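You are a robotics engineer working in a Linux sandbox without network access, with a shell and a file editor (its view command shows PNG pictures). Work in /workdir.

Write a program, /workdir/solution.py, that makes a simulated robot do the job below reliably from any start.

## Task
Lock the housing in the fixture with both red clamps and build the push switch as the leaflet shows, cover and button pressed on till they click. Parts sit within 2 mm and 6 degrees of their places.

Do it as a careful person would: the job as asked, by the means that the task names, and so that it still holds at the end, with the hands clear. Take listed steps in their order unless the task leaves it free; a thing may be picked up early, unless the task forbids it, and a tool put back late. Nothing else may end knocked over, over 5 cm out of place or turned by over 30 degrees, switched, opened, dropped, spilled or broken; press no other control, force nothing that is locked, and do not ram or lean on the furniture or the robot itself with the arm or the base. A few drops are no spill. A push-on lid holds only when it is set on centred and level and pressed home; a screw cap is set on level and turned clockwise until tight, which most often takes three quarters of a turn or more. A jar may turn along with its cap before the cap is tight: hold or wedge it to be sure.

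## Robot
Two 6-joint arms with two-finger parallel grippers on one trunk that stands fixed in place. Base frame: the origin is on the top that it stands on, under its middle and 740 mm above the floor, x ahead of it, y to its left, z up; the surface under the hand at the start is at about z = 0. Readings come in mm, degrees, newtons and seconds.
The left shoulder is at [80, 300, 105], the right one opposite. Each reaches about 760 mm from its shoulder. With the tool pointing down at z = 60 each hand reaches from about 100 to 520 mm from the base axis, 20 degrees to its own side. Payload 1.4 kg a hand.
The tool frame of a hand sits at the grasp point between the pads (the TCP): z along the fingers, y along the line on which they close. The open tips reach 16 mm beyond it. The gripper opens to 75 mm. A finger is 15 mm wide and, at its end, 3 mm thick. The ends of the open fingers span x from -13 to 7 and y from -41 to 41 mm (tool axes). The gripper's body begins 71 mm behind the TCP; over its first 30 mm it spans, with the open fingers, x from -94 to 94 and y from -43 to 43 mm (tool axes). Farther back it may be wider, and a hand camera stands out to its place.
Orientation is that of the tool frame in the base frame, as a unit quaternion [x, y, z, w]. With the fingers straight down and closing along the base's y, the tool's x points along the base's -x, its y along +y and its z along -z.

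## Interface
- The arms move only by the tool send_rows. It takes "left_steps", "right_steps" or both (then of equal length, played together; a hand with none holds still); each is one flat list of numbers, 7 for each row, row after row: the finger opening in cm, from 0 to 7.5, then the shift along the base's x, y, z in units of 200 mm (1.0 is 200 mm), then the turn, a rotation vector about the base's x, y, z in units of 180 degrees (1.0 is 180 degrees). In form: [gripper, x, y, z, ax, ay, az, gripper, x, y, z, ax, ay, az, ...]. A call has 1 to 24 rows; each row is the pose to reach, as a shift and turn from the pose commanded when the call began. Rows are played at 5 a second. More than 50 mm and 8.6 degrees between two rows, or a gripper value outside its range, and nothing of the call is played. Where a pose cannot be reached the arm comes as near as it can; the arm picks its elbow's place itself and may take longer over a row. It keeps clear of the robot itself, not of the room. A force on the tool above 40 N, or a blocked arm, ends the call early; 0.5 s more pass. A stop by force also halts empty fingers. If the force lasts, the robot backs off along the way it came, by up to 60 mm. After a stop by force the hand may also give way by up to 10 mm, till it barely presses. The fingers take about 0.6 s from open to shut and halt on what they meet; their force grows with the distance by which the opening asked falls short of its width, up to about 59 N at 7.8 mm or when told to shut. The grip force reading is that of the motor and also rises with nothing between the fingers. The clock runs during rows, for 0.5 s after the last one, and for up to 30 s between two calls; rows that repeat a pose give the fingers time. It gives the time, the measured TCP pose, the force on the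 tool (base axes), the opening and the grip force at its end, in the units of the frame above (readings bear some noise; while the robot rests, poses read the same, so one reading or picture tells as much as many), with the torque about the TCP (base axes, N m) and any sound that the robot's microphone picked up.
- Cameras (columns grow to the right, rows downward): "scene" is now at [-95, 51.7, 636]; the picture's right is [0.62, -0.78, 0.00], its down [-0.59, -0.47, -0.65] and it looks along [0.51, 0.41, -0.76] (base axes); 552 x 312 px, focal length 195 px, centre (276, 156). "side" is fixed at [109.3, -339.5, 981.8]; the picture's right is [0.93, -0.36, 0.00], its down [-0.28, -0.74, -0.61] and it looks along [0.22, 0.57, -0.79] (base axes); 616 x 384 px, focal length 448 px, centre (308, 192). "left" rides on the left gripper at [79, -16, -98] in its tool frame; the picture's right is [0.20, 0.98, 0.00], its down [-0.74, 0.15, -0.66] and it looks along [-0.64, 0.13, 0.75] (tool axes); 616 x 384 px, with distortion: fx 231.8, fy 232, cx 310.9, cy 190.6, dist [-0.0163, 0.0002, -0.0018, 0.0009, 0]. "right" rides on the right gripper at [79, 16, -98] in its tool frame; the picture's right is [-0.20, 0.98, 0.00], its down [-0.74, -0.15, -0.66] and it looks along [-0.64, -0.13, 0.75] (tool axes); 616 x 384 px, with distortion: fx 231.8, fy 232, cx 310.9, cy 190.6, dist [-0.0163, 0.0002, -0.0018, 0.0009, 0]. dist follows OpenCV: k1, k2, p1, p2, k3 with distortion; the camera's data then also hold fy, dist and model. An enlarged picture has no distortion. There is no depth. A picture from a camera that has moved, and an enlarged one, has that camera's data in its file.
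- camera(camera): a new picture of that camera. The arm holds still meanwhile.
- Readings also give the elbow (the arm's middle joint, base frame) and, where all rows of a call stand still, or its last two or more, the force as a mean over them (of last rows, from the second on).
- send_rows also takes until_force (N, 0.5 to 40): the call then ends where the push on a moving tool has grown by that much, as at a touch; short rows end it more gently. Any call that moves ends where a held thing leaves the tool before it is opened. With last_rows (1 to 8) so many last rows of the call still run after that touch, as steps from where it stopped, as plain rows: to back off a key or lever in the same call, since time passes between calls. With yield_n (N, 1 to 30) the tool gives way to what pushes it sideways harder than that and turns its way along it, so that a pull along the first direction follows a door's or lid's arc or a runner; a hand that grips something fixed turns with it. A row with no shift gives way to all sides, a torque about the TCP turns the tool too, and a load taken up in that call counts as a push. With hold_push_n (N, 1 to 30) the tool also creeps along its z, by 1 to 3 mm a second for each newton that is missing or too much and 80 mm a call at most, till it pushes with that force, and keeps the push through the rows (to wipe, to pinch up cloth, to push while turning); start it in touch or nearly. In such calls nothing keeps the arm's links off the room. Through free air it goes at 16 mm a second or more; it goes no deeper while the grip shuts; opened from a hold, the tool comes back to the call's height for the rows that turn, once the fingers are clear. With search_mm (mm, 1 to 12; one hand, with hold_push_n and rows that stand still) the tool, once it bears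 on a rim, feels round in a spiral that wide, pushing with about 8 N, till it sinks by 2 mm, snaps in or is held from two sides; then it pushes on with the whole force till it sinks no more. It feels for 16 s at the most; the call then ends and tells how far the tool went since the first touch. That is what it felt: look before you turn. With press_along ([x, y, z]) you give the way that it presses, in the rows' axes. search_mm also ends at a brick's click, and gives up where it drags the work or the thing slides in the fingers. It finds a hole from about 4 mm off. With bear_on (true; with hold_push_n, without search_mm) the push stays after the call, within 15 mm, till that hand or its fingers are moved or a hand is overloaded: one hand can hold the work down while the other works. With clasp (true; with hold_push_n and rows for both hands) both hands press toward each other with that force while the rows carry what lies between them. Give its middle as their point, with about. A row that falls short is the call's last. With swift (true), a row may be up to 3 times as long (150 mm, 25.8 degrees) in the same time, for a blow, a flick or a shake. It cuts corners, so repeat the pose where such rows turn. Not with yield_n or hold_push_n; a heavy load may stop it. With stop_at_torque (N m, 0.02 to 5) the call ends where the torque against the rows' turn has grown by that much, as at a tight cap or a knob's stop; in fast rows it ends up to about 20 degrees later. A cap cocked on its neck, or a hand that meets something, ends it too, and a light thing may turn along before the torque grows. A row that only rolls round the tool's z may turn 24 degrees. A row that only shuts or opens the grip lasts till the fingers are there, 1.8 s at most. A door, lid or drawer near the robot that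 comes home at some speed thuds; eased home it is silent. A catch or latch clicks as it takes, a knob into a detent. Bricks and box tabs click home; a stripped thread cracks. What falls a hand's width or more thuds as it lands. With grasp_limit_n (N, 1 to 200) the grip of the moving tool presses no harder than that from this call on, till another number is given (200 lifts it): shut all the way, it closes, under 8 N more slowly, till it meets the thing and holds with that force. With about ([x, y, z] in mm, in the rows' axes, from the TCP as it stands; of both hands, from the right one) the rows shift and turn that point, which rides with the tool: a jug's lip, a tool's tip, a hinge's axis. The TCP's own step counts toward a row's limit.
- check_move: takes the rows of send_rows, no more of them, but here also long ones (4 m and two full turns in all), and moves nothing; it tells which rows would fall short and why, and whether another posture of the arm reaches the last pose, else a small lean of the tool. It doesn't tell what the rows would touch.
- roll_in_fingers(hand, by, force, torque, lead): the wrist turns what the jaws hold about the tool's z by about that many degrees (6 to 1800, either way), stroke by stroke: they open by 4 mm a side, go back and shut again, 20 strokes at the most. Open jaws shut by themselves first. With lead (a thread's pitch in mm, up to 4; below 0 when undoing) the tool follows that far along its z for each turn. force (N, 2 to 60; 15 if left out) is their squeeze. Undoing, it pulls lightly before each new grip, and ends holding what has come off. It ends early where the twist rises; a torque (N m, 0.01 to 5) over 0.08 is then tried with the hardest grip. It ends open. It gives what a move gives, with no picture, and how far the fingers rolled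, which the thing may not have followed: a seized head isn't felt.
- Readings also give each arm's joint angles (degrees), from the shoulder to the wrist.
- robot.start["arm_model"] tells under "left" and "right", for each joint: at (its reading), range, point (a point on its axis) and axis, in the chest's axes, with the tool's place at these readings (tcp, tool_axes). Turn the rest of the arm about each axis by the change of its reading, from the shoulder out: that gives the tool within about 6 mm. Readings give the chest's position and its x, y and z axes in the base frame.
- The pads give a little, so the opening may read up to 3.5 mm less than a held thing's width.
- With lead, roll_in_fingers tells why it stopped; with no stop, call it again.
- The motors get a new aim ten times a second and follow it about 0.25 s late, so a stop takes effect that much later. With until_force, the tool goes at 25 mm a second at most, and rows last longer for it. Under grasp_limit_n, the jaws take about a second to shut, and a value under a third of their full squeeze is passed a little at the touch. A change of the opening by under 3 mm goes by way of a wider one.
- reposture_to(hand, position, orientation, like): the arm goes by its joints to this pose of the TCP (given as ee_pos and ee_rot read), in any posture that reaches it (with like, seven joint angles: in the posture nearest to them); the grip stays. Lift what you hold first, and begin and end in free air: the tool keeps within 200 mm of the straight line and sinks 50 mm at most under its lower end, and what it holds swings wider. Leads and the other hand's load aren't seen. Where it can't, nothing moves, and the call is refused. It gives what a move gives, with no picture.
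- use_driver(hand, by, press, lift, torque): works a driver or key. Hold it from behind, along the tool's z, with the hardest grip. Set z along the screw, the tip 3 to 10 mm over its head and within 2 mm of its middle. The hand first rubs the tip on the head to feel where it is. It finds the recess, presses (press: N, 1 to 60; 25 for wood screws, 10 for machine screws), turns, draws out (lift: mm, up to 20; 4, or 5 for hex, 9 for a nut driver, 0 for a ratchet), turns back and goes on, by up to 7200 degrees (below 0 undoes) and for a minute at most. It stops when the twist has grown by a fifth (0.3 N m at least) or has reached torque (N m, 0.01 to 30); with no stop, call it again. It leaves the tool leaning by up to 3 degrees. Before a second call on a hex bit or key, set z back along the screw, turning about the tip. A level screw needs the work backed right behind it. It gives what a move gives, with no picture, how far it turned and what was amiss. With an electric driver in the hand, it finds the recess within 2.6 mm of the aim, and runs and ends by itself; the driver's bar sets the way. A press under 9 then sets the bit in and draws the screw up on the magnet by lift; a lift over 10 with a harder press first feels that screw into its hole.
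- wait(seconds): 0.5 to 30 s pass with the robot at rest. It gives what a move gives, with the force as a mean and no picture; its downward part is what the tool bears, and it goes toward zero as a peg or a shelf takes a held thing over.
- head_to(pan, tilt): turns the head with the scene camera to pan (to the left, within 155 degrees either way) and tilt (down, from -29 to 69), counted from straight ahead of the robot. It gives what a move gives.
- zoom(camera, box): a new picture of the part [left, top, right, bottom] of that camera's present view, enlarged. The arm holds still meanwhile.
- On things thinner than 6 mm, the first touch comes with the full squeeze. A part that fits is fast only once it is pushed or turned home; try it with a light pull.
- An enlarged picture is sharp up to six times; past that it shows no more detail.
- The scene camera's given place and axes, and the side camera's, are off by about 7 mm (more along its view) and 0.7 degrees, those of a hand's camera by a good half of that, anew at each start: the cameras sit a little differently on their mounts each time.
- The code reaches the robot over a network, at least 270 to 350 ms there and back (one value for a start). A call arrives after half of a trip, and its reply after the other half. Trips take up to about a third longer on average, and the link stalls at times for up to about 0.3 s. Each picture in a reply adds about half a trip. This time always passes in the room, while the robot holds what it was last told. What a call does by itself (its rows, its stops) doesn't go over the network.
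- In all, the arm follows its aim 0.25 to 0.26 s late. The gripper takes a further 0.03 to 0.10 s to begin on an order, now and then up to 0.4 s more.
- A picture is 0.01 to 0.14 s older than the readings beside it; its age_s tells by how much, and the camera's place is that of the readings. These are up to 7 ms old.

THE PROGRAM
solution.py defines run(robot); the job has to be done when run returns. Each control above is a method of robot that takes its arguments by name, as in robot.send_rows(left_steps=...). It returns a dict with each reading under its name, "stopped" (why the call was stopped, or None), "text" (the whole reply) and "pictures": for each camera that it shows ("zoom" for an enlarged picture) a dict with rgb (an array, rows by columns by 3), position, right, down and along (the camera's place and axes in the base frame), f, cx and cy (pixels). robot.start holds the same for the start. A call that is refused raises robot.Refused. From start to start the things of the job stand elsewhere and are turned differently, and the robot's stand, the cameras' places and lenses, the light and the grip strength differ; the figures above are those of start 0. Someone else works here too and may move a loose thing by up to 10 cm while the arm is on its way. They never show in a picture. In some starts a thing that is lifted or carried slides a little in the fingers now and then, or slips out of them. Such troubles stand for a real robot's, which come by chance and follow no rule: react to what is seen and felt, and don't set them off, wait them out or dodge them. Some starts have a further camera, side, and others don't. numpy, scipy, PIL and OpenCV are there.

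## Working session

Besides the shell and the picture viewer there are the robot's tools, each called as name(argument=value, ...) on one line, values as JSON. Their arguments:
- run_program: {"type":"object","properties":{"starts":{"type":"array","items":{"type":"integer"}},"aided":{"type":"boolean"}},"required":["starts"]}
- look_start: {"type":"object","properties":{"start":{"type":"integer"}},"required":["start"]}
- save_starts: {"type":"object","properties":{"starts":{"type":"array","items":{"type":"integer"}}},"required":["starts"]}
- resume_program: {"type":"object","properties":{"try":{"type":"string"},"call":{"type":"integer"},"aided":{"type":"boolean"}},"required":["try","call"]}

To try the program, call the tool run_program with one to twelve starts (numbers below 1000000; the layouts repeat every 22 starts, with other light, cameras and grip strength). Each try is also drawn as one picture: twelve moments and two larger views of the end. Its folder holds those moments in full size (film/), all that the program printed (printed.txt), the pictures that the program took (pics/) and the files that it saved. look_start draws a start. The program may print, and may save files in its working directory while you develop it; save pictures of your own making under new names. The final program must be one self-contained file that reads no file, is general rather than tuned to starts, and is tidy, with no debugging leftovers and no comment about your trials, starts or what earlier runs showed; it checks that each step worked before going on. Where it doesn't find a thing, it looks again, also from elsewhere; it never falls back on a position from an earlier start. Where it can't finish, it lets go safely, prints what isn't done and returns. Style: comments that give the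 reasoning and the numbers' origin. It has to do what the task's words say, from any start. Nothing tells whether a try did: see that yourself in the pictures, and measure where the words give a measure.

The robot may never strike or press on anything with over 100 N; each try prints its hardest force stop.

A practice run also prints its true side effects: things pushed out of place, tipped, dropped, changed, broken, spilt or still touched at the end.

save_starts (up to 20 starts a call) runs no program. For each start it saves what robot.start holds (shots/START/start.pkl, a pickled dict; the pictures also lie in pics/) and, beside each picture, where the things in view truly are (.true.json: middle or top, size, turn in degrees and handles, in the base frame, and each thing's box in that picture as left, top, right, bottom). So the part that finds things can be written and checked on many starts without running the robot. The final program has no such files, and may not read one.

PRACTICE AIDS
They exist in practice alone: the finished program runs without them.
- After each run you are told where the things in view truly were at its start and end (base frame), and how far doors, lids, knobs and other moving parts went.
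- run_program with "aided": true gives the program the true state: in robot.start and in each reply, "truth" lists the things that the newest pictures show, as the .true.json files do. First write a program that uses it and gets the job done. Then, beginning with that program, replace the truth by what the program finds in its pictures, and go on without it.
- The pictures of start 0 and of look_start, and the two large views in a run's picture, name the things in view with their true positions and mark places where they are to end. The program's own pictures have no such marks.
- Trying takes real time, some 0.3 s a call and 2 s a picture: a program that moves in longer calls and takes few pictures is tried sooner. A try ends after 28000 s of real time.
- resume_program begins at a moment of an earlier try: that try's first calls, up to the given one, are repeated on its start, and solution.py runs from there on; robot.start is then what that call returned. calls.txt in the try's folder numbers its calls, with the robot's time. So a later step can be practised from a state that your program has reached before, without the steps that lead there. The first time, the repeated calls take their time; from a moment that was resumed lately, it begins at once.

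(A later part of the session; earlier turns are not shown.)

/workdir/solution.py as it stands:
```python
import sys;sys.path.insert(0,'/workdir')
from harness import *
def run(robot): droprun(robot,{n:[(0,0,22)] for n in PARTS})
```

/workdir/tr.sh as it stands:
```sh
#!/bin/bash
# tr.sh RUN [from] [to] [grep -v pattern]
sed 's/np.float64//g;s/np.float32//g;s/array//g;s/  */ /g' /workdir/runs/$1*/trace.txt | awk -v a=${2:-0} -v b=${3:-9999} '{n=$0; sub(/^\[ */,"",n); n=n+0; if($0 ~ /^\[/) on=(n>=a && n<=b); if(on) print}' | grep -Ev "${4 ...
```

```bash
cd /workdir && cat parts/80_planning.py
```

```text
# ======================================================================================
# Choosing grasps.  Costs are in rough units of risk: under 3 is easy, over 10 is a last resort.
# ======================================================================================

PAD = np.array([0, 0, TIP - 4])         # the middle of the part of the pads that grips
PITCHES = range(-50, 41, 10)            # beyond these the camera or the gripper's rail meets the bench
STAGING = 8.0                           # the cost of setting a part down and taking it anew
RAKE_DEPTH = 6                          # how much deeper than a part's edge the fingers go, where they can
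STROKES = np.arange(0, 106, 15)         # lengths by which a part may be raked; in longer ones it gets away sideways

# Further handles of upright parts, as (x, y, height of the top, turn of the closing line, width):
# the walls between the housing's pockets and the contact unit's plunger.
HANDLES = {"housing": [(x, -7, HOUSING_TOP, yaw, 9.2) for x in (-18, 18) for yaw in (90, 270)],
           "contact unit": [(0, 0, 39, yaw, 7.0) for yaw in range(0, 360, 30)]}
# Where no square grasp will do, the fingers may close askew, by these (turn, slope); the part gives way.
SKEWS = list(product((0, -12, 12, -24, 24), repeat=2))

# T is the tool's pose in the part once it is held, and width the part's between the pads; as the fingers
# begin to shut, these are the approach and the span.  The cost tells how awkward the hold is.
Grasp = namedtuple("Grasp", "T width cost approach span", defaults=[0, None, None])
# A pose on the bench, and the cost that is left from there.
Stage = namedtuple("Stage", "place rest cost")


def cheapest(choices):
    """Of tuples that begin with a cost, the one that costs least."""
    return min(choices, key=lambda choice: choice[0])


def pinch(point, yaw, pitch, slope=0):
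    """The tool with its pads at a point, closing along y turned by the yaw, leaning about that line."""
    R = rot_z(yaw) @ rot_x(slope) @ rot_y(pitch) @ DOWN
    return pose(R, point - R @ PAD)


def backed_off(T, distance, vertical):
    """Tool poses drawn back, either straight up or along the fingers."""
    return shift(z=distance) @ T if vertical else T @ shift(z=-distance)


def extent(kind, rest):
    """Lowest and highest corner of the block by which a part is gripped, when it lies in this rest."""
    x, y, z = kind.size
    corners = apply(rest, lattice((-x / 2, x / 2), (-y / 2, y / 2), (0, z)))
    return corners.min(0), corners.max(0)


def grasps(name, T, skews=SKEWS[:1]):
    """Ways to take a part that lies as T does between the pads.  One that is not upright is taken
    by its middle, so that it can be set down on another face.  A long one may be taken near an end."""
    kind, holds, found = kind_of(name), [], []
    rest = max(kind.rests(), key=lambda rest: rest[2, :3] @ T[2, :3])
    low, high = extent(kind, rest)
    for yaw in range(0, 360, 30 if kind.period == 0 and abs(rest[2, 2]) > 0.9 else 90):
        if kind.period and np.abs(rot_z(yaw)[:, 1] @ rest[:3, :3]).max() < 0.9:
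            continue        # the pads would meet its corners
        length, width = (high - low)[[1, 0] if yaw % 180 == 90 else [0, 1]]
        for along in (0, -36, 36) if length > 100 else (0,):
            x, y, _ = (low + high) / 2 + along * rot_z(yaw)[:, 0]
            depth = SEATS[name].depth if tilt_of(rest) < 1 else high[2] / 2 + 7
            holds.append((x, y, high[2] - depth, yaw, width, abs(along) / 18))
            if T[2, 3] > TALLEST_PART:      # on the fixture there may be room for a shallow hold only
                holds.append((x, y, high[2] - 6, yaw, width, abs(along) / 18 + 3))
    if tilt_of(rest) < 1:
        holds += [(x, y, top - 9, yaw, width, 2) for x, y, top, yaw, width in HANDLES.get(name, ())]
    for (x, y, lowest, yaw, width, cost), pitch, (turn, slope) in product(holds, PITCHES, skews):
        skew = np.radians(np.hypot(turn, slope))
        span = width / np.cos(skew) + 24 * np.tan(skew)         # the part faces up to 24 mm of each finger
        if span < FULL_OPENING - 8:
            # The lowest corner of the fingertips is at the given height; on a slope, that of the upper one.
            below_pad = 4 * np.cos(np.radians(pitch)) + 6 * abs(np.sin(np.radians(pitch)))
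            point = np.array([x, y, max(lowest - width / 2 * np.tan(np.radians(abs(slope))), 2.5) + below_pad])
            square, askew = inv(rest) @ pinch(point, yaw, pitch), inv(rest) @ pinch(point, yaw + turn, pitch, slope)
            found.append(Grasp(square, width, cost + (pitch / 25) ** 2 + (turn / 12) ** 2 + (slope / 9) ** 2, askew, span))
    return found


class Planner(Finder):
    def __init__(self, robot):
        super().__init__(robot)
        self.failures = []          # (side, tool pose) of attempts that came to nothing
        self.stages = {}

    def misgivings(self, arm, poses):
        """A cost for tool poses like those that failed before, and for calling on the farther arm."""
        costs = np.full(len(poses), 1.5 * (arm.side != self.order[0]))
        for side, T in self.failures:
            apart = np.linalg.norm((poses - T)[:, :3, 3], axis=1) / 40, np.linalg.norm((poses - T)[:, :3, :3], axis=(1, 2)) / 0.5
            costs += 4 * (side == arm.side) * np.exp(-np.square(apart).sum(0))
        return costs

    def awkwardness(self, arm, poses, openings, solids, needed, vertical):
        """A cost for each tool pose and the last 40 mm to it; infinite where it cannot be done or
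        leaves less than the needed room (mm)."""
        poses, openings = np.reshape(poses, (-1, 4, 4)), np.round(openings) + np.zeros(len(poses))
        joints = np.stack([arm.solve(backed_off(poses, distance, vertical)) for distance in (0, 15, 40)], 1)
        room = arm.room(joints).min(1)
        stretch = np.maximum(STRETCHED - (joints - arm.offsets)[..., 2].min(1), 0)      # leaves no reach for corrections
        costs = np.where(room > 1, 3 / (1 + np.abs(room)) + np.square(stretch / 6), np.inf)
        for opening in np.unique(openings):
            index = np.flatnonzero(np.isfinite(costs) & (openings == opening))
            if len(index):
                # The floor is let down by what the hand's balls allow for errors, as the bench has been measured.
                # A guard is only roughly known, and at worst the robot refuses the move, so it may be tried.
                clear = self.clearance(arm, joints[index].reshape(-1, 6), opening, solids, floor=-3, daring=14)
                clear = clear.reshape(-1, 3).min(1)
                costs[index] += np.interp(arm.guard(joints[index, 0], opening), (-12, -2, 2, 12), (30, 20, 5, 0))
                costs[index] += np.where(clear > needed, 2 / (1 + np.abs(clear - needed)), np.inf)
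        return costs + self.misgivings(arm, poses)

    def pick_costs(self, arm, name, options):
        """Cost and finger opening for each grasp.  The fingers stray by up to 4 mm as they come down,
        so they open wide where there is room."""
        solids, poses = self.obstacles(arm, name), self.pose(name) @ [grasp.approach for grasp in options]
        best, spans = (np.full(len(options), np.inf), np.zeros(len(options))), np.array([grasp.span for grasp in options])
        for gap in (19, 12, 7):
            openings = np.minimum(2 * np.ceil((spans + gap) / 2), FULL_OPENING)
            costs = self.awkwardness(arm, poses, openings, solids, 2.5 if gap > 7 else 0.5, self.belief.parent[name] is not None)
            costs += np.array([grasp.cost for grasp in options]) + np.square(np.maximum(19 - (openings - spans), 0) / 4.5)
            best = np.minimum(costs, best[0]), np.where(costs < best[0], openings, best[1])
        body = apply(self.pose(name), kind_of(name).corners[::2])
        for k in np.flatnonzero(np.isfinite(best[0])):      # the hand camera has to see the part
            best[0][k] += 30 * hidden(body, apply(poses[k], arm.mount[:3, 3]), solids).mean() ** 2
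        return best

    def fitting_costs(self, arm, name, options):
        """Cost and best turn in its seat for each grasp.  The camera has to look down into the seat,
        which it does up to a lean of about 35 degrees."""
        turns, solids = np.arange(0, 360, kind_of(name).period or 45), self.obstacles(arm, name)
        leans, costs = 180 - np.array([tilt_of(grasp.T) for grasp in options]), np.full((len(options), len(turns)), np.inf)
        usable = np.flatnonzero(leans < 35)
        if len(usable):
            poses = [self.seat(name, turn, SEATS[name].z + 3) @ options[k].T for k in usable for turn in turns]
            openings = np.repeat([options[k].width + 4 for k in usable], len(turns))
            costs[usable] = self.awkwardness(arm, poses, openings, solids, 0.5, True).reshape(len(usable), -1)
        off_middle = np.array([norm(apply(grasp.T, PAD)[:2]) for grasp in options])      # it would tilt under the push
        return costs.min(1) + (leans / 25) ** 2 + (off_middle / 12) ** 2, turns[costs.argmin(1)]

    def free_places(self, name):
        """Level poses on bare bench where a part has room: at up to 20 spots, well apart, by preference
        roomy, in easy reach and near to where it is."""
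        kind, solids = kind_of(name), self.solids((*SIDES, name))
        cells = GRID[ndimage.binary_erosion(ndimage.binary_closing(self.bench, iterations=2), iterations=2)]
        room = np.min([solid.distance(cells + (0, 0, 5)) for solid in solids], 0) - min(kind.size) / 2
        reach = np.linalg.norm((cells - shoulder(self.order[0]))[:, :2], axis=1)
        away = np.linalg.norm((cells - self.pose(name)[:3, 3])[:, :2], axis=1)
        merit = np.minimum(room, 90) - 0.3 * np.maximum(np.abs(reach - 380) - 100, 0) - 0.15 * away
        merit[room <= 25], spots = -np.inf, []
        while len(spots) < 20 and np.isfinite(merit).any():
            spots.append(cells[merit.argmax()])
            merit[np.linalg.norm(cells - spots[-1], axis=1) < 75] = -np.inf
        places = np.reshape([upright(*spot[:2], yaw) for spot in spots for yaw in range(0, 360, 30)], (-1, 4, 4))
        return places[gaps(carried(places, self.load_points(name, shift(z=2))), 0, solids) > 15]

    def list_stages(self, name):
        """Where a part could be set down.  Upright, the cost left is that of the best grasp from which
        it can be fitted; on its side it needs one more turn in the air, upside down two."""
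        if name not in self.stages:
            places = self.free_places(name)
            options, left = grasps(name, np.eye(4)), np.full(len(places), 1.5 * STAGING)
            for arm in self.arms.values():
                fitting = self.fitting_costs(arm, name, options)[0]
                for k in np.argsort(fitting)[:min(10, np.isfinite(fitting).sum())]:
                    picking = self.awkwardness(arm, places @ options[k].T, min(options[k].width + 19, FULL_OPENING),
                                               self.obstacles(arm, name), 2.5, False)
                    left = np.minimum(left, picking + options[k].cost + fitting[k])
            self.stages[name] = [Stage(places, rest, left if tilt_of(rest) < 1 else STAGING * (1 + tilt_of(rest) / 90))
                                 for rest in kind_of(name).rests()[:6]]
        return self.stages[name]

    def staging(self, arm, name, grasp):
        """The best way to set down a part in this hold, as (cost, its pose at the touch, its pose at rest).
        It may touch down on an edge, leaning by under half the angle at which it would topple."""
        kind, best, solids = kind_of(name), (np.inf, None, None), self.obstacles(arm, name)
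        for places, rest, left in self.list_stages(name):
            tool, (low, high) = rest @ grasp.T, extent(kind, rest)
            pitch = np.degrees(np.arctan2(tool[2, 0], -tool[2, 2]))
            topple = np.degrees(np.arctan2(np.abs(tool[1::-1, 1]) @ (high - low)[:2], high[2]))
            lean = pitch - np.clip(pitch, -42, 30)
            if abs(tool[2, 1]) > 0.45 or abs(lean) > topple / 2 + 10:
                continue
            lean = np.clip(lean, -topple / 2, topple / 2)
            touch = from_twist(np.r_[0, 0, 0, -lean * tool[:3, 1]]) @ rest
            touch = shift(z=-apply(touch, kind.corners)[:, 2].min()) @ touch
            costs = STAGING + left + abs(lean) / 8 + np.linalg.norm((places - self.pose(name))[:, :3, 3], axis=1) / 400
            trial = np.flatnonzero((costs < best[0]) & (arm.room(arm.solve(places @ touch @ grasp.T)) > 1))
            trial = trial[np.argsort(costs[trial])[:30]]
            opening = min(grasp.width + 14, FULL_OPENING)
            costs = costs[trial] + self.awkwardness(arm, places[trial] @ touch @ grasp.T, opening, solids, 2.5, False)
            if len(trial) and costs.min() < best[0]:
                best = costs.min(), places[trial[costs.argmin()]] @ touch, places[trial[costs.argmin()]] @ rest
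        return best

    def choose_grasp(self, name):
        """The cost, arm, grasp and opening that bring a part to its seat most easily, at once or by stages."""
        best = (np.inf,)
        for skews, enough in ((SKEWS[:1], 2 * STAGING), (SKEWS[1:], np.inf)):
            options, choices = grasps(name, self.pose(name), skews), []
            for arm in self.arms.values():
                picking, openings = self.pick_costs(arm, name, options)
                usable = np.argsort(picking)[:min(np.isfinite(picking).sum(), 60)]
                fitting = self.fitting_costs(arm, name, [options[k] for k in usable])[0]
                choices += [(picking[k], cost, arm, options[k], openings[k]) for k, cost in zip(usable, fitting)]
            best = cheapest([best] + [(picking + fitting, *choice) for picking, fitting, *choice in choices])
            for picking, _, arm, grasp, opening in sorted(choices, key=lambda choice: choice[0])[:30]:
                if picking + STAGING + 2 < best[0]:
                    best = cheapest([best, (picking + self.staging(arm, name, grasp)[0], arm, grasp, opening)])
            if best[0] < enough:
                break
        say("choice", name, round(best[0], 1), np.isfinite(best[0]) and (best[1].side, fmt(best[2].T), fmt(inv(best[2].T) @ best[2].approach), best[3]))
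        return best

    def unease(self, name, places):
        """How badly (mm) places on the bench suit a part: beyond a steep hand's reach, close to a shoulder, or hemmed in."""
        reach = reach_of(places)
        room = np.min([solid.distance(places * (1, 1, 0) + (0, 0, 5)) for solid in self.solids((*SIDES, name))], 0)
        return np.maximum(reach - 480, 0) + np.maximum(200 - reach, 0) + np.maximum(45 - room, 0)

    def catches(self, name):
        """Where fingertips could rake a part, as (cost, point, direction, gain for each length of stroke).
        They should reach 7 mm beyond its trailing edge.  On its top they only catch in a pocket, or
        tip it over, which brings it nearer too."""
        T, solids, found = self.pose(name), self.solids((*SIDES, name)), []
        body = [solid.moved(T) for solid in kind_of(name).shape.solids if solid.radius > 9]      # not the plunger
        middle = np.r_[body[0].middle[:2], max(solid.corners[:, 2].max() for solid in body) - 2]
        outline = self.load_points(name, shift(z=3) @ T)
        far = reach_of(middle) > 680
        for way, side, _ in (rot_z(bearing).T for bearing in range(0, 360, 20)):
            room = gaps(outline + (STROKES[:, None] * way)[:, None], 0, solids)
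            free = room > min(3, room[0] - 0.5)
            gains = (self.unease(name, middle[None]) - self.unease(name, middle + STROKES[:, None] * way)) * free.cumprod()
            for aside, beyond in product((0, -0.25, 0.25), (7, 3, -6, -14, -24) if far else (7,)) if gains.max() > 10 else ():
                ray = middle + aside * np.ptp(outline @ side) * side - np.arange(-40, 80)[:, None] * way
                within = ray[np.min([solid.distance(ray) for solid in body], 0) < 0.5]
                if len(within) > 8 - beyond:
                    found.append(((7 - beyond) / 4 + 2 * (beyond < 0) + 8 * abs(aside), within[-1] - beyond * way, way, gains))
        return sorted(found, key=lambda catch: catch[0] - catch[3].max() / 20)

    def choose_stroke(self, name):
        """The cost, the arm, the tool's pose in the part and the move by which to rake a part to a better place.
        A hand that leans should be drawn back along itself, or it may squeeze the part outward."""
        T, tips, best = self.pose(name), lattice((-6, 6), (-2.8, 2.8), [TIP]), (np.inf,)
        own = [solid.moved(T) for solid in kind_of(name).shape.solids]
        for (cost, point, way, gains), arm in product(self.catches(name), self.arms.values()):
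            if cost - gains.max() / 20 > best[0]:
                break
            x, y, _ = point - shoulder(arm.side)
            turns = [rot_z(np.degrees(np.arctan2(y, x))) @ rot_y(pitch) @ rot_z(roll) @ DOWN
                     for pitch in (*range(-72, -40, 3), *range(-40, 41, 10)) for roll in range(-112, 113, 16)]
            poses = np.array([pose(R, point - R @ tips[(tips @ R[2]).argmin()]) for R in turns])
            deeper = shift(z=-RAKE_DEPTH * (reach_of(point) < CLOSE))
            joints = arm.solve(np.array([shift(*length * way) @ deeper @ poses for length in STROKES]))
            solids, usable, rooms = self.obstacles(arm, name), np.flatnonzero(arm.room(joints[0]) > 0), np.full(len(poses), 30.0)
            usable = usable[self.clearance(arm, arm.solve(shift(z=10) @ poses[usable]), 0, own) > 0.5]
            costs = cost + 1 + poses[:, 2, 2] + 8 * (np.linalg.norm(poses[:, :2, 2], axis=1) + poses[:, :3, 2] @ way)
            costs += self.misgivings(arm, poses)
            for length, gain, along in zip(STROKES, gains, joints):
                usable = usable[arm.room(along[usable]) > 0]
                rooms[usable] = np.minimum(rooms[usable], self.clearance(arm, along[usable], 0, solids, floor=-4))
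                usable = usable[rooms[usable] > 1]
                for k in usable if gain > 10 else ():
                    best = cheapest([best, (costs[k] + 6 / (1 + rooms[k]) - gain / 20, arm, inv(T) @ poses[k], length * way)])
        say("stroke", name, best[0], len(best) > 1 and (best[1].side, fmt(T @ best[2]), np.round(best[1].solve(T @ best[2])), best[3], apply(best[2], (0, 0, TIP))))
        return best
```

```bash
cd /workdir && cat parts/85_handling.py
```

```text
# ======================================================================================
# Picking up, setting down, fitting and pressing
# ======================================================================================

GRIP_FORCE = 35
WING, WING_WIDTH = (0, 0, 90.5), 7.8        # where a clamp is gripped


class Handler(Planner):
    def __init__(self, robot):
        super().__init__(robot)
        self.attempt = None         # the side and tool pose of what is being tried
        self.source = None          # where the held part came from
        self.fitted, self.snapped = set(), set()
        self.presses = dict.fromkeys(PARTS, 0)

    def confirm(self, arm, name):
        if not self.look(arm, name)[0]:
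            if name in PARTS:
                self.lose(name)
            raise Setback(f"the {name} is not where it was")

    def close_on(self, arm, name, grasp, opening):
        """Come down over a thing, lining up by eye, and grip it.  Gives the way back, as a function of the tool's pose."""
        def target():
            return self.pose(name) @ grasp.approach

        def above(T):
            return backed_off(T, rise if vertical else rise / -T[2, 2], vertical)

        vertical, gap = self.belief.parent[name] is not None, (opening - grasp.span) / 2
        top = apply(self.pose(name), kind_of(name).corners)[:, 2].max()
        rise = top + 10 - apply(target(), lattice((-6, 6), (-opening / 2, opening / 2), [TIP]))[:, 2].min()
        self.call_on(arm)
        self.attempt, arm.grip = (arm.side, target()), opening
        self.travel(arm, arm.solve(above(target())))
        for _ in range(1 if gap > 7 else 3):
            self.confirm(arm, name)
            if not arm.settle(above(target()), within=gap / 4, height=4):
                break
        arm.move(target())
        for _ in range(2):
            self.confirm(arm, name)
            if not arm.settle(target(), within=1.3):
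                break
        arm.set_fingers(0, grasp_limit_n=GRIP_FORCE)
        if not max(grasp.width - 5, 2) < arm.opening < grasp.span + 2.5:
            arm.set_fingers(opening)
            arm.withdraw(above(arm.T))
            raise Setback(f"the fingers did not close on the {name}")
        return above

    def pick(self, arm, name, grasp, opening):
        above, self.source = self.close_on(arm, name, grasp, opening), self.pose(name)
        # The pads have centred the part and turned it square to themselves.
        T, pad = self.belief.relative(arm.tool, name)[0], apply(grasp.T, PAD)
        square = Rotation.align_vectors([[0, 1, 0]], [T[:3, :3] @ grasp.T[:3, 1]])[0].as_matrix() @ T[:3, :3]
        self.belief.put(name, pose(square, apply(T, pad) * (1, 0, 1) - square @ pad), np.zeros((6, 6)), arm.tool)
        arm.held, arm.width = name, max(grasp.width, arm.opening)
        skew = norm(to_twist(inv(grasp.T) @ grasp.approach)[3:])
        self.may_slide(arm, 0.8 + skew / 8, 0.4 + skew / 20, 0.7 + skew / 2, 2 + skew / 4)
        say("closed", arm.opening, grasp.width, grasp.span)
        arm.withdraw(shift(z=4) @ arm.T, shift(z=4) @ above(arm.T))
        self.check_hold(arm)

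    def may_slide(self, arm, along, across, twist, swing):
        """Allow for the held part to shift along the pads and across them, to twist, and to swing between them."""
        A = adjoint(inv(self.belief.value[arm.held]) @ shift(*PAD))
        self.belief.loosen(arm.held, A @ spread(along, across, along, twist, swing, twist) @ A.T)

    def landmarks(self):
        """The large things from which the seats are reckoned."""
        return ["fixture"] + [name for name in ("housing", "cover") if name in self.fitted]

    def check_hold(self, arm, at_seat=False):
        """Measure how the part sits in the fingers now, since it may have slid, and where its seat is.
        Down in its seat its neighbours may hide it."""
        name = arm.held
        self.may_slide(arm, 0.5, 0.1, 0.2, 1.5)
        view = self.picture(arm, name, *[SEATS[name].base] * at_seat)
        if at_seat and not any([self.measure(view, landmark) for landmark in self.landmarks()]):
            raise Setback("the fixture cannot be made out")
        if not self.measure(view, name) and not (at_seat and self.fit(view, name).length <= LEAST_EDGES):
            # It has slid far or, if it is held by something round, it has turned.
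            self.may_slide(arm, 3, 0.3, 3, 10)
            hold = self.belief.value[name]
            fits = [self.fit(view, name, self.pose(name) @ upright(0, 0, turn)) for turn in range(-30, 31, 15)]
            self.belief.value[name] = inv(arm.T) @ max(fits, key=merit_of).T
            if not self.measure(view, name):
                self.belief.value[name] = hold
                raise Setback(f"the {name} cannot be made out in the fingers")

    def let_go(self, arm, wider, base, T, doubt):
        """Open by so many mm; the part is then taken to lie at T in its base."""
        arm.relax()
        arm.set_fingers(arm.width + wider)
        self.belief.put(arm.held, T, doubt, base)
        arm.held = None

    def set_down(self, arm, touch, rest):
        name = arm.held
        tool = touch @ inv(self.belief.value[name])
        self.attempt = arm.side, tool
        self.travel(arm, arm.solve(backed_off(tool, 30, False)))
        arm.move(shift(z=4) @ tool)
        arm.move(shift(z=-5) @ tool, touching=True)        # the arm knows the bench's height to about 3 mm
        self.let_go(arm, 14, None, rest, level_spread(rest, 4, 0.3, 0.1, 6))
        arm.withdraw(backed_off(arm.T, 38, False))
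        if tilt_of(rest) < 10 and name not in self.tumbled:
            self.confirm(arm, name)
        else:
            self.lose(name)     # its other faces look much alike, so all rests are weighed anew

    def rake(self, arm, name, stroke, move):
        """Draw a part along the bench with the shut fingers."""
        def raised(T, height):
            return arm.solve(T) - height * (arm.dip(tip) if height > 0 else arm.sink(arm.solve(T)))

        def starts():
            """The picture may show that the planned start is a little beyond the arm's joints or inside a guard."""
            tool = self.pose(name) @ stroke
            ways = [rot_z(bearing)[:, 0] for bearing in range(0, 360, 20)] if close else [unit(move)]
            away = max(ways, key=lambda way: arm.guard(arm.solve(shift(*3 * way) @ tool)[None], 0)[0])
            poses = [shift(*back * away) @ tool for back in range(0, 11, 2)]
            return [T for T in poses if arm.room(arm.solve(T)) > -0.5] or [tool]

        self.call_on(arm)
        tool = self.pose(name) @ stroke
        tip = apply(tool, (0, 0, TIP))
        self.attempt, arm.grip, close = (arm.side, tool), 0, reach_of(tip) < CLOSE
        self.travel(arm, raised(tool, 25))
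        for _ in range(2):
            self.confirm(arm, name)
            with suppress(Barred):
                arm.follow([raised(starts()[0], 12)])
        # Farther out the fingers may land on the edge; aiming at the bench's level makes them bear on it with 2 or 3 N.
        depth = RAKE_DEPTH if close else tip[2] - 4
        for tool in starts():
            path = [arm.solve(tool)] + [raised(shift(*t * move) @ tool, -depth) for t in np.linspace(0, 1, 16)]
            with suppress(Barred):
                arm.follow(path, touching=True)
                break
        else:
            raise Setback(f"the {name} is too near to the robot's body")
        say("raked", fmt(inv(shift(*move) @ tool) @ arm.T), arm.force, fmt(tool), fmt(self.pose(name) @ stroke))
        self.belief.put(name, shift(*move) @ self.pose(name), spread(12, 12, 1, 1, 1, 15))
        self.lose(name)
        arm.follow([arm.joints - 35 * arm.sink(arm.joints)], touching=True)

    def push(self, arm, name, force):
        """Press straight down, ever harder, until something snaps or the force (N) is reached.  The
        reading is rough, but it keeps the push clear of the robot's own stop at 40 N."""
        start, heard = arm.T, len(arm.sounds)
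        for push in np.arange(6, force + 1, 6):
            arm.follow([arm.solve(shift(z=-push / STIFFNESS) @ start)], touching=True)
            say("push", push, fmt(self.belief.relative("fixture", arm.tool)[0]), arm.force, arm.sounds[heard:])
            if arm.sounds[heard:] or arm.force > min(force + 6, 28) or arm.T[2, 3] < start[2, 3] - 8:
                break

    def note_snap(self, arm, name, heard):
        if SEATS[name].snaps and any("snap" in sound or "click" in sound for sound in arm.sounds[heard:]):
            self.snapped.add(name)

    def insert(self, arm, turn):
        """Lower the held part into its seat, lining it up by eye above each gate.  If it does not pass,
        the next tries aim a little aside, first along the fingers' x, which the camera judges worst."""
        name, seat, heard = arm.held, SEATS[arm.held], len(arm.sounds)

        def tool_at(z, aside=(0, 0)):
            T = self.seat(name, turn, z) @ inv(self.belief.value[name])
            return shift(*T[:2, :2] @ aside) @ T

        def height():
            return self.belief.relative(seat.base, name)[0][2, 3]

        def lower(gate, aside):
            """Gives whether the part passed the gate."""
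            for look in range(4):
                above = tool_frame(arm.side, arm.solve(tool_at(gate - 1, aside)) - 5.5 * dip) @ self.belief.value[arm.tool]
                if not arm.settle(above, within=0.6, point=self.belief.value[name][:3, 3]) and look:
                    break
                self.check_hold(arm, at_seat=True)
            say("entry", fmt(inv(self.seat(name, turn, gate)) @ self.pose(name)))
            path, last = [arm.joints + t * (height() - gate + 3) * dip for t in (0.5, 1)], gate == seat.gates[-1]
            if last:
                # Aiming 12 mm too deep presses it home with about 6 N.
                path += [arm.solve(tool_at(z, aside)) for z in np.arange(gate - 6, seat.z - 12, -4)]
            arm.follow(path, touching=True)
            for _ in range(0 if last else 3):
                if height() > gate - 2:     # friction may have stopped the shoulder short
                    arm.nudge((height() - gate + 3) * dip)
            say("down", fmt(inv(self.seat(name, turn, 0)) @ self.pose(name)), arm.force, arm.sounds[heard:])
            if last and seat.snaps and not arm.sounds[heard:]:
                self.push(arm, name, 12)        # much more would slide the part in the fingers
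            self.note_snap(arm, name, heard)
            if name in self.snapped:
                return True
            self.check_hold(arm, at_seat=True)
            say("seen", fmt(inv(self.seat(name, turn, 0)) @ self.pose(name)))
            # From halfway down its pocket a part drops home, or else it is pressed.
            return height() < (gate - 1.5 if not last else seat.z + 1.5 if seat.snaps else (seat.z + gate) / 2 + 0.5)

        self.attempt, dip = (arm.side, tool_at(seat.z + 3)), arm.dip(self.seat(name)[:3, 3])
        self.travel(arm, arm.solve(tool_at(seat.gates[0] + 22)))
        self.check_hold(arm, at_seat=True)
        for gate in seat.gates:
            for aside in ((0, 0), (0, 0), (1.4, 0), (-1.4, 0), (0, 1.2), (0, -1.2)):
                if name in self.snapped or lower(gate, aside):
                    break
                arm.withdraw(shift(z=gate + 4 - height()) @ arm.T)
            else:
                raise Setback(f"the {name} does not go in")
        doubt = spread(0.4, 0.4, 0.5 if name in self.snapped else 2, 0.7, 0.7, 0.7)
        self.let_go(arm, 5, seat.base, upright(seat.x, seat.y, turn, seat.z), doubt)
        arm.withdraw(shift(z=28) @ arm.T)
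        self.check_seat(arm, name)

    def off_seat(self, name):
        """How far (mm) a part lies beside or above its seat, and its tilt.  It cannot lie below."""
        T = inv(self.seat(name)) @ self.pose(name)
        return norm([*T[:2, 3], max(T[2, 3], 0)]), tilt_of(T)

    def has_entered(self, name):
        """Whether a part is in line with its seat and so far down that it can be pressed home."""
        T, period = inv(self.seat(name)) @ self.pose(name), kind_of(name).period
        twist = period and abs(wrap(yaw_of(T), period))
        return norm(T[:2, 3]) < 3.5 and T[2, 3] < 10 and max(tilt_of(T), twist) < 12

    def check_seat(self, arm, name):
        """Measure a part that should be in its seat, from a second place if it is not made out at once."""
        for again in (False, True):
            view = self.picture(arm, name, SEATS[name].base)
            for landmark in self.landmarks():
                self.measure(view, landmark)
            if self.measure(view, name):
                break
            self.belief.loosen(name, spread(2, 2, 5, 6, 6, 4))
            arm = None if again else self.go_and_see(self.pose(name)[:3, 3], 170, afresh=True)
            if arm is None:
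                self.lose(name)
                raise Setback(f"the {name} is not in its place")
        distance, tilt = self.off_seat(name)
        say("seat", name, fmt(inv(self.seat(name)) @ self.pose(name)))
        # The job allows 2 mm and 6 degrees.  A part that has snapped or was pressed can be nowhere but home,
        # so its picture only has to rule out that it has come off again.
        sure = name in self.snapped or self.presses[name] > 0
        if distance < (3.5 if sure else 2) and tilt < 5 and (name in self.snapped or not SEATS[name].snaps):
            self.fitted.add(name)
        else:
            self.snapped.discard(name)

    def press(self, name):
        """Press a part home with the fingertips."""
        kind, span, choices = kind_of(name), SEATS[name].span, []
        point = np.array([0, 0, kind.size[2] + 4 if name != "housing" else HOUSING_TOP + 4])
        yaws = range(90, 450, 180 if span > 20 else 90)
        options = [pinch(point, yaw, pitch) for yaw in yaws for pitch in (0, -10, 10, -20, 20)]
        for arm in self.arms.values():
            costs = self.awkwardness(arm, self.pose(name) @ options, span, self.obstacles(arm, name), 0.5, True)
            choices += [(cost + (180 - tilt_of(T)) / 10, arm, T) for cost, T in zip(costs, options)]
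        cost, arm, T = cheapest(choices)
        if not np.isfinite(cost):
            raise Setback(f"the {name} cannot be pressed")
        self.call_on(arm)
        self.attempt, arm.grip, heard = (arm.side, self.pose(name) @ T), span, len(arm.sounds)
        self.travel(arm, arm.solve(shift(z=20) @ self.pose(name) @ T))
        for rise in (20, 5):
            self.look(arm, SEATS[name].base, name)
            arm.settle(shift(z=rise - 2) @ self.pose(name) @ T, within=1.0)
        arm.move(self.pose(name) @ T, touching=True)
        self.push(arm, name, 30 if SEATS[name].snaps else 12)
        self.note_snap(arm, name, heard)
        self.presses[name] += 1
        arm.relax()
        arm.set_fingers(span)
        arm.withdraw(shift(z=25) @ arm.T)
        arm.set_fingers(45)         # out of the camera's way
        self.belief.loosen(name, spread(0.5, 0.5, 3, 3, 3, 1))
        self.check_seat(arm, name)

    # ---- The clamps ---------------------------------------------------------------------

    def clamp_angle(self, name):
        return -CLAMPS[name] * yaw_of(self.belief.value[name])

    def measure_clamp(self, arm, name, expected):
        """Find a clamp's angle: near the expected one, or else wherever it fits best."""
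        def assume(angle):
            self.belief.put(name, clamp_pose(CLAMPS[name], angle), spread(0.3, 0.3, 0.3, 0.1, 0.1, 4), "fixture")

        def merit(angle):
            assume(angle)
            return self.fit(view, name).merit

        assume(expected)
        view = self.picture(arm, name, "housing")
        for landmark in self.landmarks():
            self.measure(view, landmark)
        if not self.measure(view, name):
            assume(max(range(0, 91, 10), key=merit))
            self.measure(view, name)

    def turn_clamp(self, name):
        """Take a clamp by its wing and turn it toward shut, as far as one hold allows.  It clicks at 90
        degrees; the hand goes 4 further, since the wrist trails under load."""
        def clamp_at(angle):
            return self.pose("fixture") @ clamp_pose(CLAMPS[name], angle)

        angles, choices = np.linspace(self.clamp_angle(name), 94, 13), []
        holds = [(pinch(WING, yaw, pitch), (pitch / 20) ** 2) for yaw in (90, 270) for pitch in range(-30, 31, 10)]
        options = [Grasp(T, WING_WIDTH, cost, T, WING_WIDTH) for T, cost in holds]
        for arm in self.arms.values():
            costs = self.awkwardness(arm, [clamp_at(angle) @ grasp.T for grasp in options for angle in angles], 24,
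                                     self.obstacles(arm, name), 2.5, True).reshape(len(options), -1)
            for grasp, along, count in zip(options, costs, np.isfinite(costs).cumprod(1).sum(1)):
                if count > 2:
                    regrasp = (count < len(angles)) * (STAGING + 5 - count / 3)
                    choices.append((along[:count].max() + grasp.cost + regrasp, arm, grasp, count))
        if not choices:
            raise Setback(f"the {name} is out of reach")
        _, arm, grasp, count = cheapest(choices)
        above = self.close_on(arm, name, grasp, 24)
        hold, heard = inv(clamp_at(self.clamp_angle(name))) @ arm.T, len(arm.sounds)
        arm.move(*[clamp_at(angle) @ hold for angle in angles[1:count]], touching=True)
        say("turned", fmt(inv(self.pose("fixture")) @ arm.T @ inv(hold)), self.robot.last[arm.side + "_wrist_force"], arm.sounds[heard:])
        arm.relax()
        arm.set_fingers(24)
        arm.withdraw(above(arm.T))
        self.belief.loosen("housing", spread(0.2, 0.2, 0.3, 0.2, 0.2, 0.2))
        self.measure_clamp(arm, name, min(90, angles[count - 1]))
        say("clamp", name, self.clamp_angle(name))
        if self.clamp_angle(name) > (80 if arm.sounds[heard:] else 87):
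            self.fitted.add(name)
```

```bash
cd /workdir && W=220 ./tr.sh 051_start0 395 480 | head -150
```

```text
[398] ADVANCE lamp clock 834.7
[398] choice lamp 1.1 ('left', '(-2.0 0.0 36.2 | 0.0 170.0 0.0)', '(0.0 0.0 0.0 | 0.0 0.0 0.0)', (32.0))
[412] closed 10.6 11.6 11.6
[414] ADVANCE lamp clock 858.4
[415] DROP lamp 0 0 22
[416] SETBACK dropped for practice 
[417] ADVANCE lamp clock 867.0
[419] top lamp sup 0.39 q 0.59 L334 (-1.9 -5.5 10.9 | -2.3 -2.3 -1.1)
[419] top lamp sup 0.39 q 0.61 L263 (-4.5 -5.9 2.8 | -14.0 10.6 -1.4)
[419] top lamp sup 0.25 q 0.45 L327 (-0.2 -1.8 9.2 | -4.6 -1.1 -3.7)
[419] top lamp sup 0.27 q 0.45 L424 (-3.2 -6.3 29.8 | 0.6 -1.3 -1.3)
[419] top lamp sup 0.78 q 1.55 L218 (-44.5 105.0 -61.9 | 85.5 38.4 31.4)
[419] top lamp sup 0.38 q 0.92 L438 (-10.6 -5.5 34.6 | 68.2 -4.1 0.5)
[419] top lamp sup 0.35 q 0.89 L439 (1.6 -9.1 56.7 | 132.1 21.0 9.7)
[419] top time 1.1 rss 532
[420] ADVANCE lamp clock 869.3
[420] choice lamp 25.8 ('left', '(-0.0 12.7 18.0 | 76.6 -76.6 64.3)', '(0.0 0.0 0.0 | 0.0 0.0 0.0)', (32.0))
[420] stroke lamp inf False
[440] closed 11.1 11.6 11.6
[442] ADVANCE lamp clock 906.4
[448] ADVANCE lamp clock 918.3
[454] top lamp sup 0.00 q 0.00 L0 (0.0 0.0 0.0 | 0.0 0.0 0.0)
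[454] top lamp sup 0.00 q 0.00 L0 (0.0 0.0 5.0 | 0.0 0.0 0.0)
[454] top lamp sup 0.00 q 0.00 L0 (0.0 -0.0 10.0 | 0.0 0.0 0.0)
[454] top lamp sup 0.00 q 0.00 L0 (0.0 -0.0 15.0 | 0.0 0.0 0.0)
[454] top lamp sup 0.58 q 1.38 L393 (-79.9 105.8 -63.8 | 77.6 38.3 30.7)
[454] top lamp sup 0.73 q 1.26 L141 (-29.7 166.7 -59.5 | 56.3 -59.2 -77.2)
[454] top time 0.8 rss 532
[455] ADVANCE lamp clock 926.2
[455] choice lamp 25.1 ('left', '(-0.0 12.7 18.0 | 76.6 -76.6 64.3)', '(0.0 0.0 0.0 | 0.0 0.0 0.0)', (32.0))
[455] stroke lamp inf False
[466] closed 10.8 11.6 11.6
[468] ADVANCE lamp clock 949.3
[474] ADVANCE lamp clock 962.3
[476] ADVANCE lamp clock 965.7
[476] choice lamp 25.5 ('left', '(-0.0 12.7 18.0 | 76.6 -76.6 64.3)', '(0.0 0.0 0.0 | 0.0 0.0 0.0)', (32.0))
[476] stroke lamp inf False
```

```bash
cd /workdir && cat tr.sh; grep -E '^\[(41[89]|42[0-9]|43[0-9]|44[0-9]|46[6-9])\]' runs/051_start0/trace.txt | cut -c1-240 | head -90; ls runs/051_start0 | grep cp_ | tr '\n' ' '; cat h8.py | head -40; cat build.py
```

```text
#!/bin/bash
# tr.sh RUN [from] [to] [grep -v pattern]
sed 's/np.float64//g;s/np.float32//g;s/array//g;s/  */ /g' /workdir/runs/$1*/trace.txt | awk -v a=${2:-0} -v b=${3:-9999} '{n=$0; sub(/^\[ */,"",n); n=n+0; if($0 ~ /^\[/) on=(n>=a && n<=b); if(on) print}' | grep -Ev "${4:- fit | route | settle |hints|inspect|FIND|FOUND|plates|deliver}" | cut -c1-${W:-190}
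[419]    fit fixture sup 0.65 mer 0.64 L3782 f464 off (0.6 -1.2 -0.7 | -0.9 -0.2 -0.1) sig 3.8 0.9 0.2s
[419]   top lamp sup 0.39 q 0.59 L334 (-1.9 -5.5 10.9 | -2.3 -2.3 -1.1)
[419]   top lamp sup 0.39 q 0.61 L263 (-4.5 -5.9 2.8 | -14.0 10.6 -1.4)
[419]   top lamp sup 0.25 q 0.45 L327 (-0.2 -1.8 9.2 | -4.6 -1.1 -3.7)
[419]   top lamp sup 0.27 q 0.45 L424 (-3.2 -6.3 29.8 | 0.6 -1.3 -1.3)
[419]   top lamp sup 0.78 q 1.55 L218 (-44.5 105.0 -61.9 | 85.5 38.4 31.4)
[419]   top lamp sup 0.38 q 0.92 L438 (-10.6 -5.5 34.6 | 68.2 -4.1 0.5)
[419]   top lamp sup 0.35 q 0.89 L439 (1.6 -9.1 56.7 | 132.1 21.0 9.7)
[419]   top time 1.1 rss 532
[420] inspect lamp [471. 163.  24.] 1 (np.float64(0.16), np.float64(0.74), '(468.7 162.3 -0.0 | 0.0 -0.0 6.5)')
[420] inspect lamp [478. 154.   7.] 2 (np.float64(0.71), np.float64(1.45), '(500.3 154.2 5.8 | 67.7 -69.2 -71.5)')
[420] FOUND lamp (500.3 154.2 6.0 | 67.8 -69.3 -71.4)
[420] ADVANCE lamp clock 869.3
[420] choice lamp 25.8 ('left', '(-0.0 12.7 18.0 | 76.6 -76.6 64.3)', '(0.0 0.0 0.0 | 0.0 0.0 0.0)', np.float64(32.0))
[420] stroke lamp inf False
[420]    route left [-18.  44. -27. -25.   2.  16.] 2 0.0s
[422]    fit lamp sup 0.65 mer 0.62 L1145 f1234 off (0.2 -0.5 1.5 | 2.4 1.0 -1.2) sig 3.3 1.9 0.2s
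[423]    settle (4.1 -0.6 1.7 | -1.7 -2.1 -1.2) -> (1.1 1.1 -1.6 | -0.4 0.5 -0.1) in 1
[425]    fit lamp sup 0.61 mer 0.61 L1204 f1183 off (-0.5 -0.6 1.2 | -0.0 0.0 0.2) sig 2.3 1.3 0.2s
[433]    settle (2.8 1.9 3.2 | 0.3 0.5 -0.1) -> (-2.0 -0.7 -0.6 | 0.7 -0.7 -0.2) in 8
[434]    fit lamp sup 0.61 mer 0.61 L1227 f1226 off (0.0 0.2 -0.3 | 0.1 0.0 0.1) sig 1.7 1.0 0.1s
[439]    settle (-2.3 -0.7 -0.6 | 0.9 -0.8 -0.2) -> (-1.5 0.5 0.1 | 0.0 -0.2 0.4) in 5
[440] closed 11.1 11.6 11.6
[442]    fit lamp sup 0.50 mer 0.50 L902 f1252 off (-0.0 0.8 -1.4 | 0.5 -0.3 -0.3) sig 1.6 2.7 0.7s
[442] ADVANCE lamp clock 906.4
[442] deliver lamp inf 24.973944173615156 (527.8 180.0 6.0 | 69.3 -69.3 -69.3)
[442]    route left [-14.  46. -32. -23.   2.  15.] 1 0.0s
[448] ADVANCE lamp clock 918.3
[448] FIND lamp
[448]    route left [ -8.  50. -49.  -6.  -0.  54.] 1 0.0s
[466] closed 10.8 11.6 11.6
[468]    fit lamp sup 0.50 mer 0.49 L867 f1261 off (-0.0 0.4 -1.5 | 0.3 -0.3 -0.2) sig 1.6 2.7 0.7s
[468] ADVANCE lamp clock 949.3
[468] deliver lamp inf 24.871219957135033 (527.8 180.0 6.0 | 69.3 -69.3 -69.3)
[468]    route left [-15.  45. -31. -24.   3.  15.] 1 0.0s
cp_057.pkl cp_075.pkl cp_078.pkl cp_082.pkl cp_095.pkl cp_110.pkl cp_121.pkl cp_132.pkl cp_135.pkl cp_139.pkl cp_151.pkl cp_169.pkl cp_187.pkl cp_191.pkl cp_195.pkl cp_207.pkl cp_213.pkl cp_215.pkl cp_222.pkl cp_235.pkl cp_250.pkl cp_253.pkl cp_257.pkl cp_265.pkl cp_294.pkl cp_305.pkl cp_308.pkl cp_312.pkl cp_327.pkl cp_335.pkl cp_342.pkl cp_350.pkl cp_353.pkl cp_357.pkl cp_373.pkl cp_391.pkl cp_398.pkl cp_414.pkl cp_417.pkl cp_420.pkl cp_442.pkl cp_448.pkl cp_455.pkl cp_468.pkl cp_474.pkl cp_476.pkl cp_489.pkl cp_495.pkl cp_497.pkl cp_507.pkl cp_513.pkl cp_515.pkl cp_527.pkl cp_533.pkl cp_541.pkl cp_550.pkl cp_559.pkl from lib import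 *
import harness
class Dummy: n=0
harness.W[0]=Dummy();harness.TRACE.append(sys.stdout)
np.set_printoptions(linewidth=200,suppress=True)
job=pickle.load(open('runs/049_start73/cp_121.pkl','rb'));arm=job.arms['left'];arm.in_step=True
name=arm.held
grasp = Grasp(inv(job.belief.value[name]), arm.width);(f,),(turn,)=job.fitting_costs(arm,name,[grasp])
goal=arm.solve(job.seat(name,turn,SEATS[name].gates[0]+22)@grasp.T)
solids=job.obstacles(arm);load=job.load_points(arm.held,job.belief.value[arm.held])
def room(j):
    o=max(arm.opening,arm.grip)
    return np.c_[job.clearance(arm,j,o,solids,load,daring=100),job.clearance(arm,j,o,[],load,TALLEST_PART,daring=100),arm.guard(j,o)]
ends=np.array([arm.joints,goal]);at_ends, weights = room(ends), np.array([7, 7, 6, 4, 4, 2.0]);print(ends,at_ends)
def slack(joints):
    away = np.linalg.norm((joints[:, None] - ends) * weights, axis=2)[..., None]
    return (room(joints) - np.minimum(TRAVEL_ROOM, (at_ends - 0.5 + 0.1 * away).min(1)))
def between(a, b): return np.linspace(a, b, 2 + int(norm((b - a) * weights) / 12))
tools = tool_frame(arm.side, ends)
raised = np.concatenate([joints_at(arm.side, shift(z=z) @ tools) for z in (40, 90, 150)])
nodes = np.r_[ends, raised, [(end[0], *FOLDED[1:5], end[5]) for end in ends]]
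nodes = nodes[(np.arange(len(nodes)) < 2) | (arm.room(nodes) > 0)];print(np.round(nodes))
for i in range(len(nodes)):
    for j in range(i+1,len(nodes)):
        s=slack(between(nodes[i],nodes[j]));print(i,j,np.round(s.min(0),1),s.argmin(0),len(s))
# build.py final|dev [cp path]  -> solution.py
import sys,glob,re,ast
def final():
    src=open('/workdir/head.txt').read()
    for f in sorted(glob.glob('/workdir/parts/*.py')):
        t=open(f).read().strip('\n')
        t='\n'.join(l for l in t.split('\n') if not re.match(r'\s*say\(',l))
        src+=('' if src.endswith('"""\n') else '\n\n')+t+'\n'
    ast.parse(src);return src
if sys.argv[1]=='final': s=final()
else: s="import sys;sys.path.insert(0,'/workdir')\nfrom harness import *\ndef run(robot): devrun(robot%s)\n"%(','+repr(__import__('os').path.abspath(glob.glob(sys.argv[2])[0])) if len(sys.argv)>2 else '')
open(sys.argv[3] if len(sys.argv)>3 else '/workdir/solution.py','w').write(s)
```

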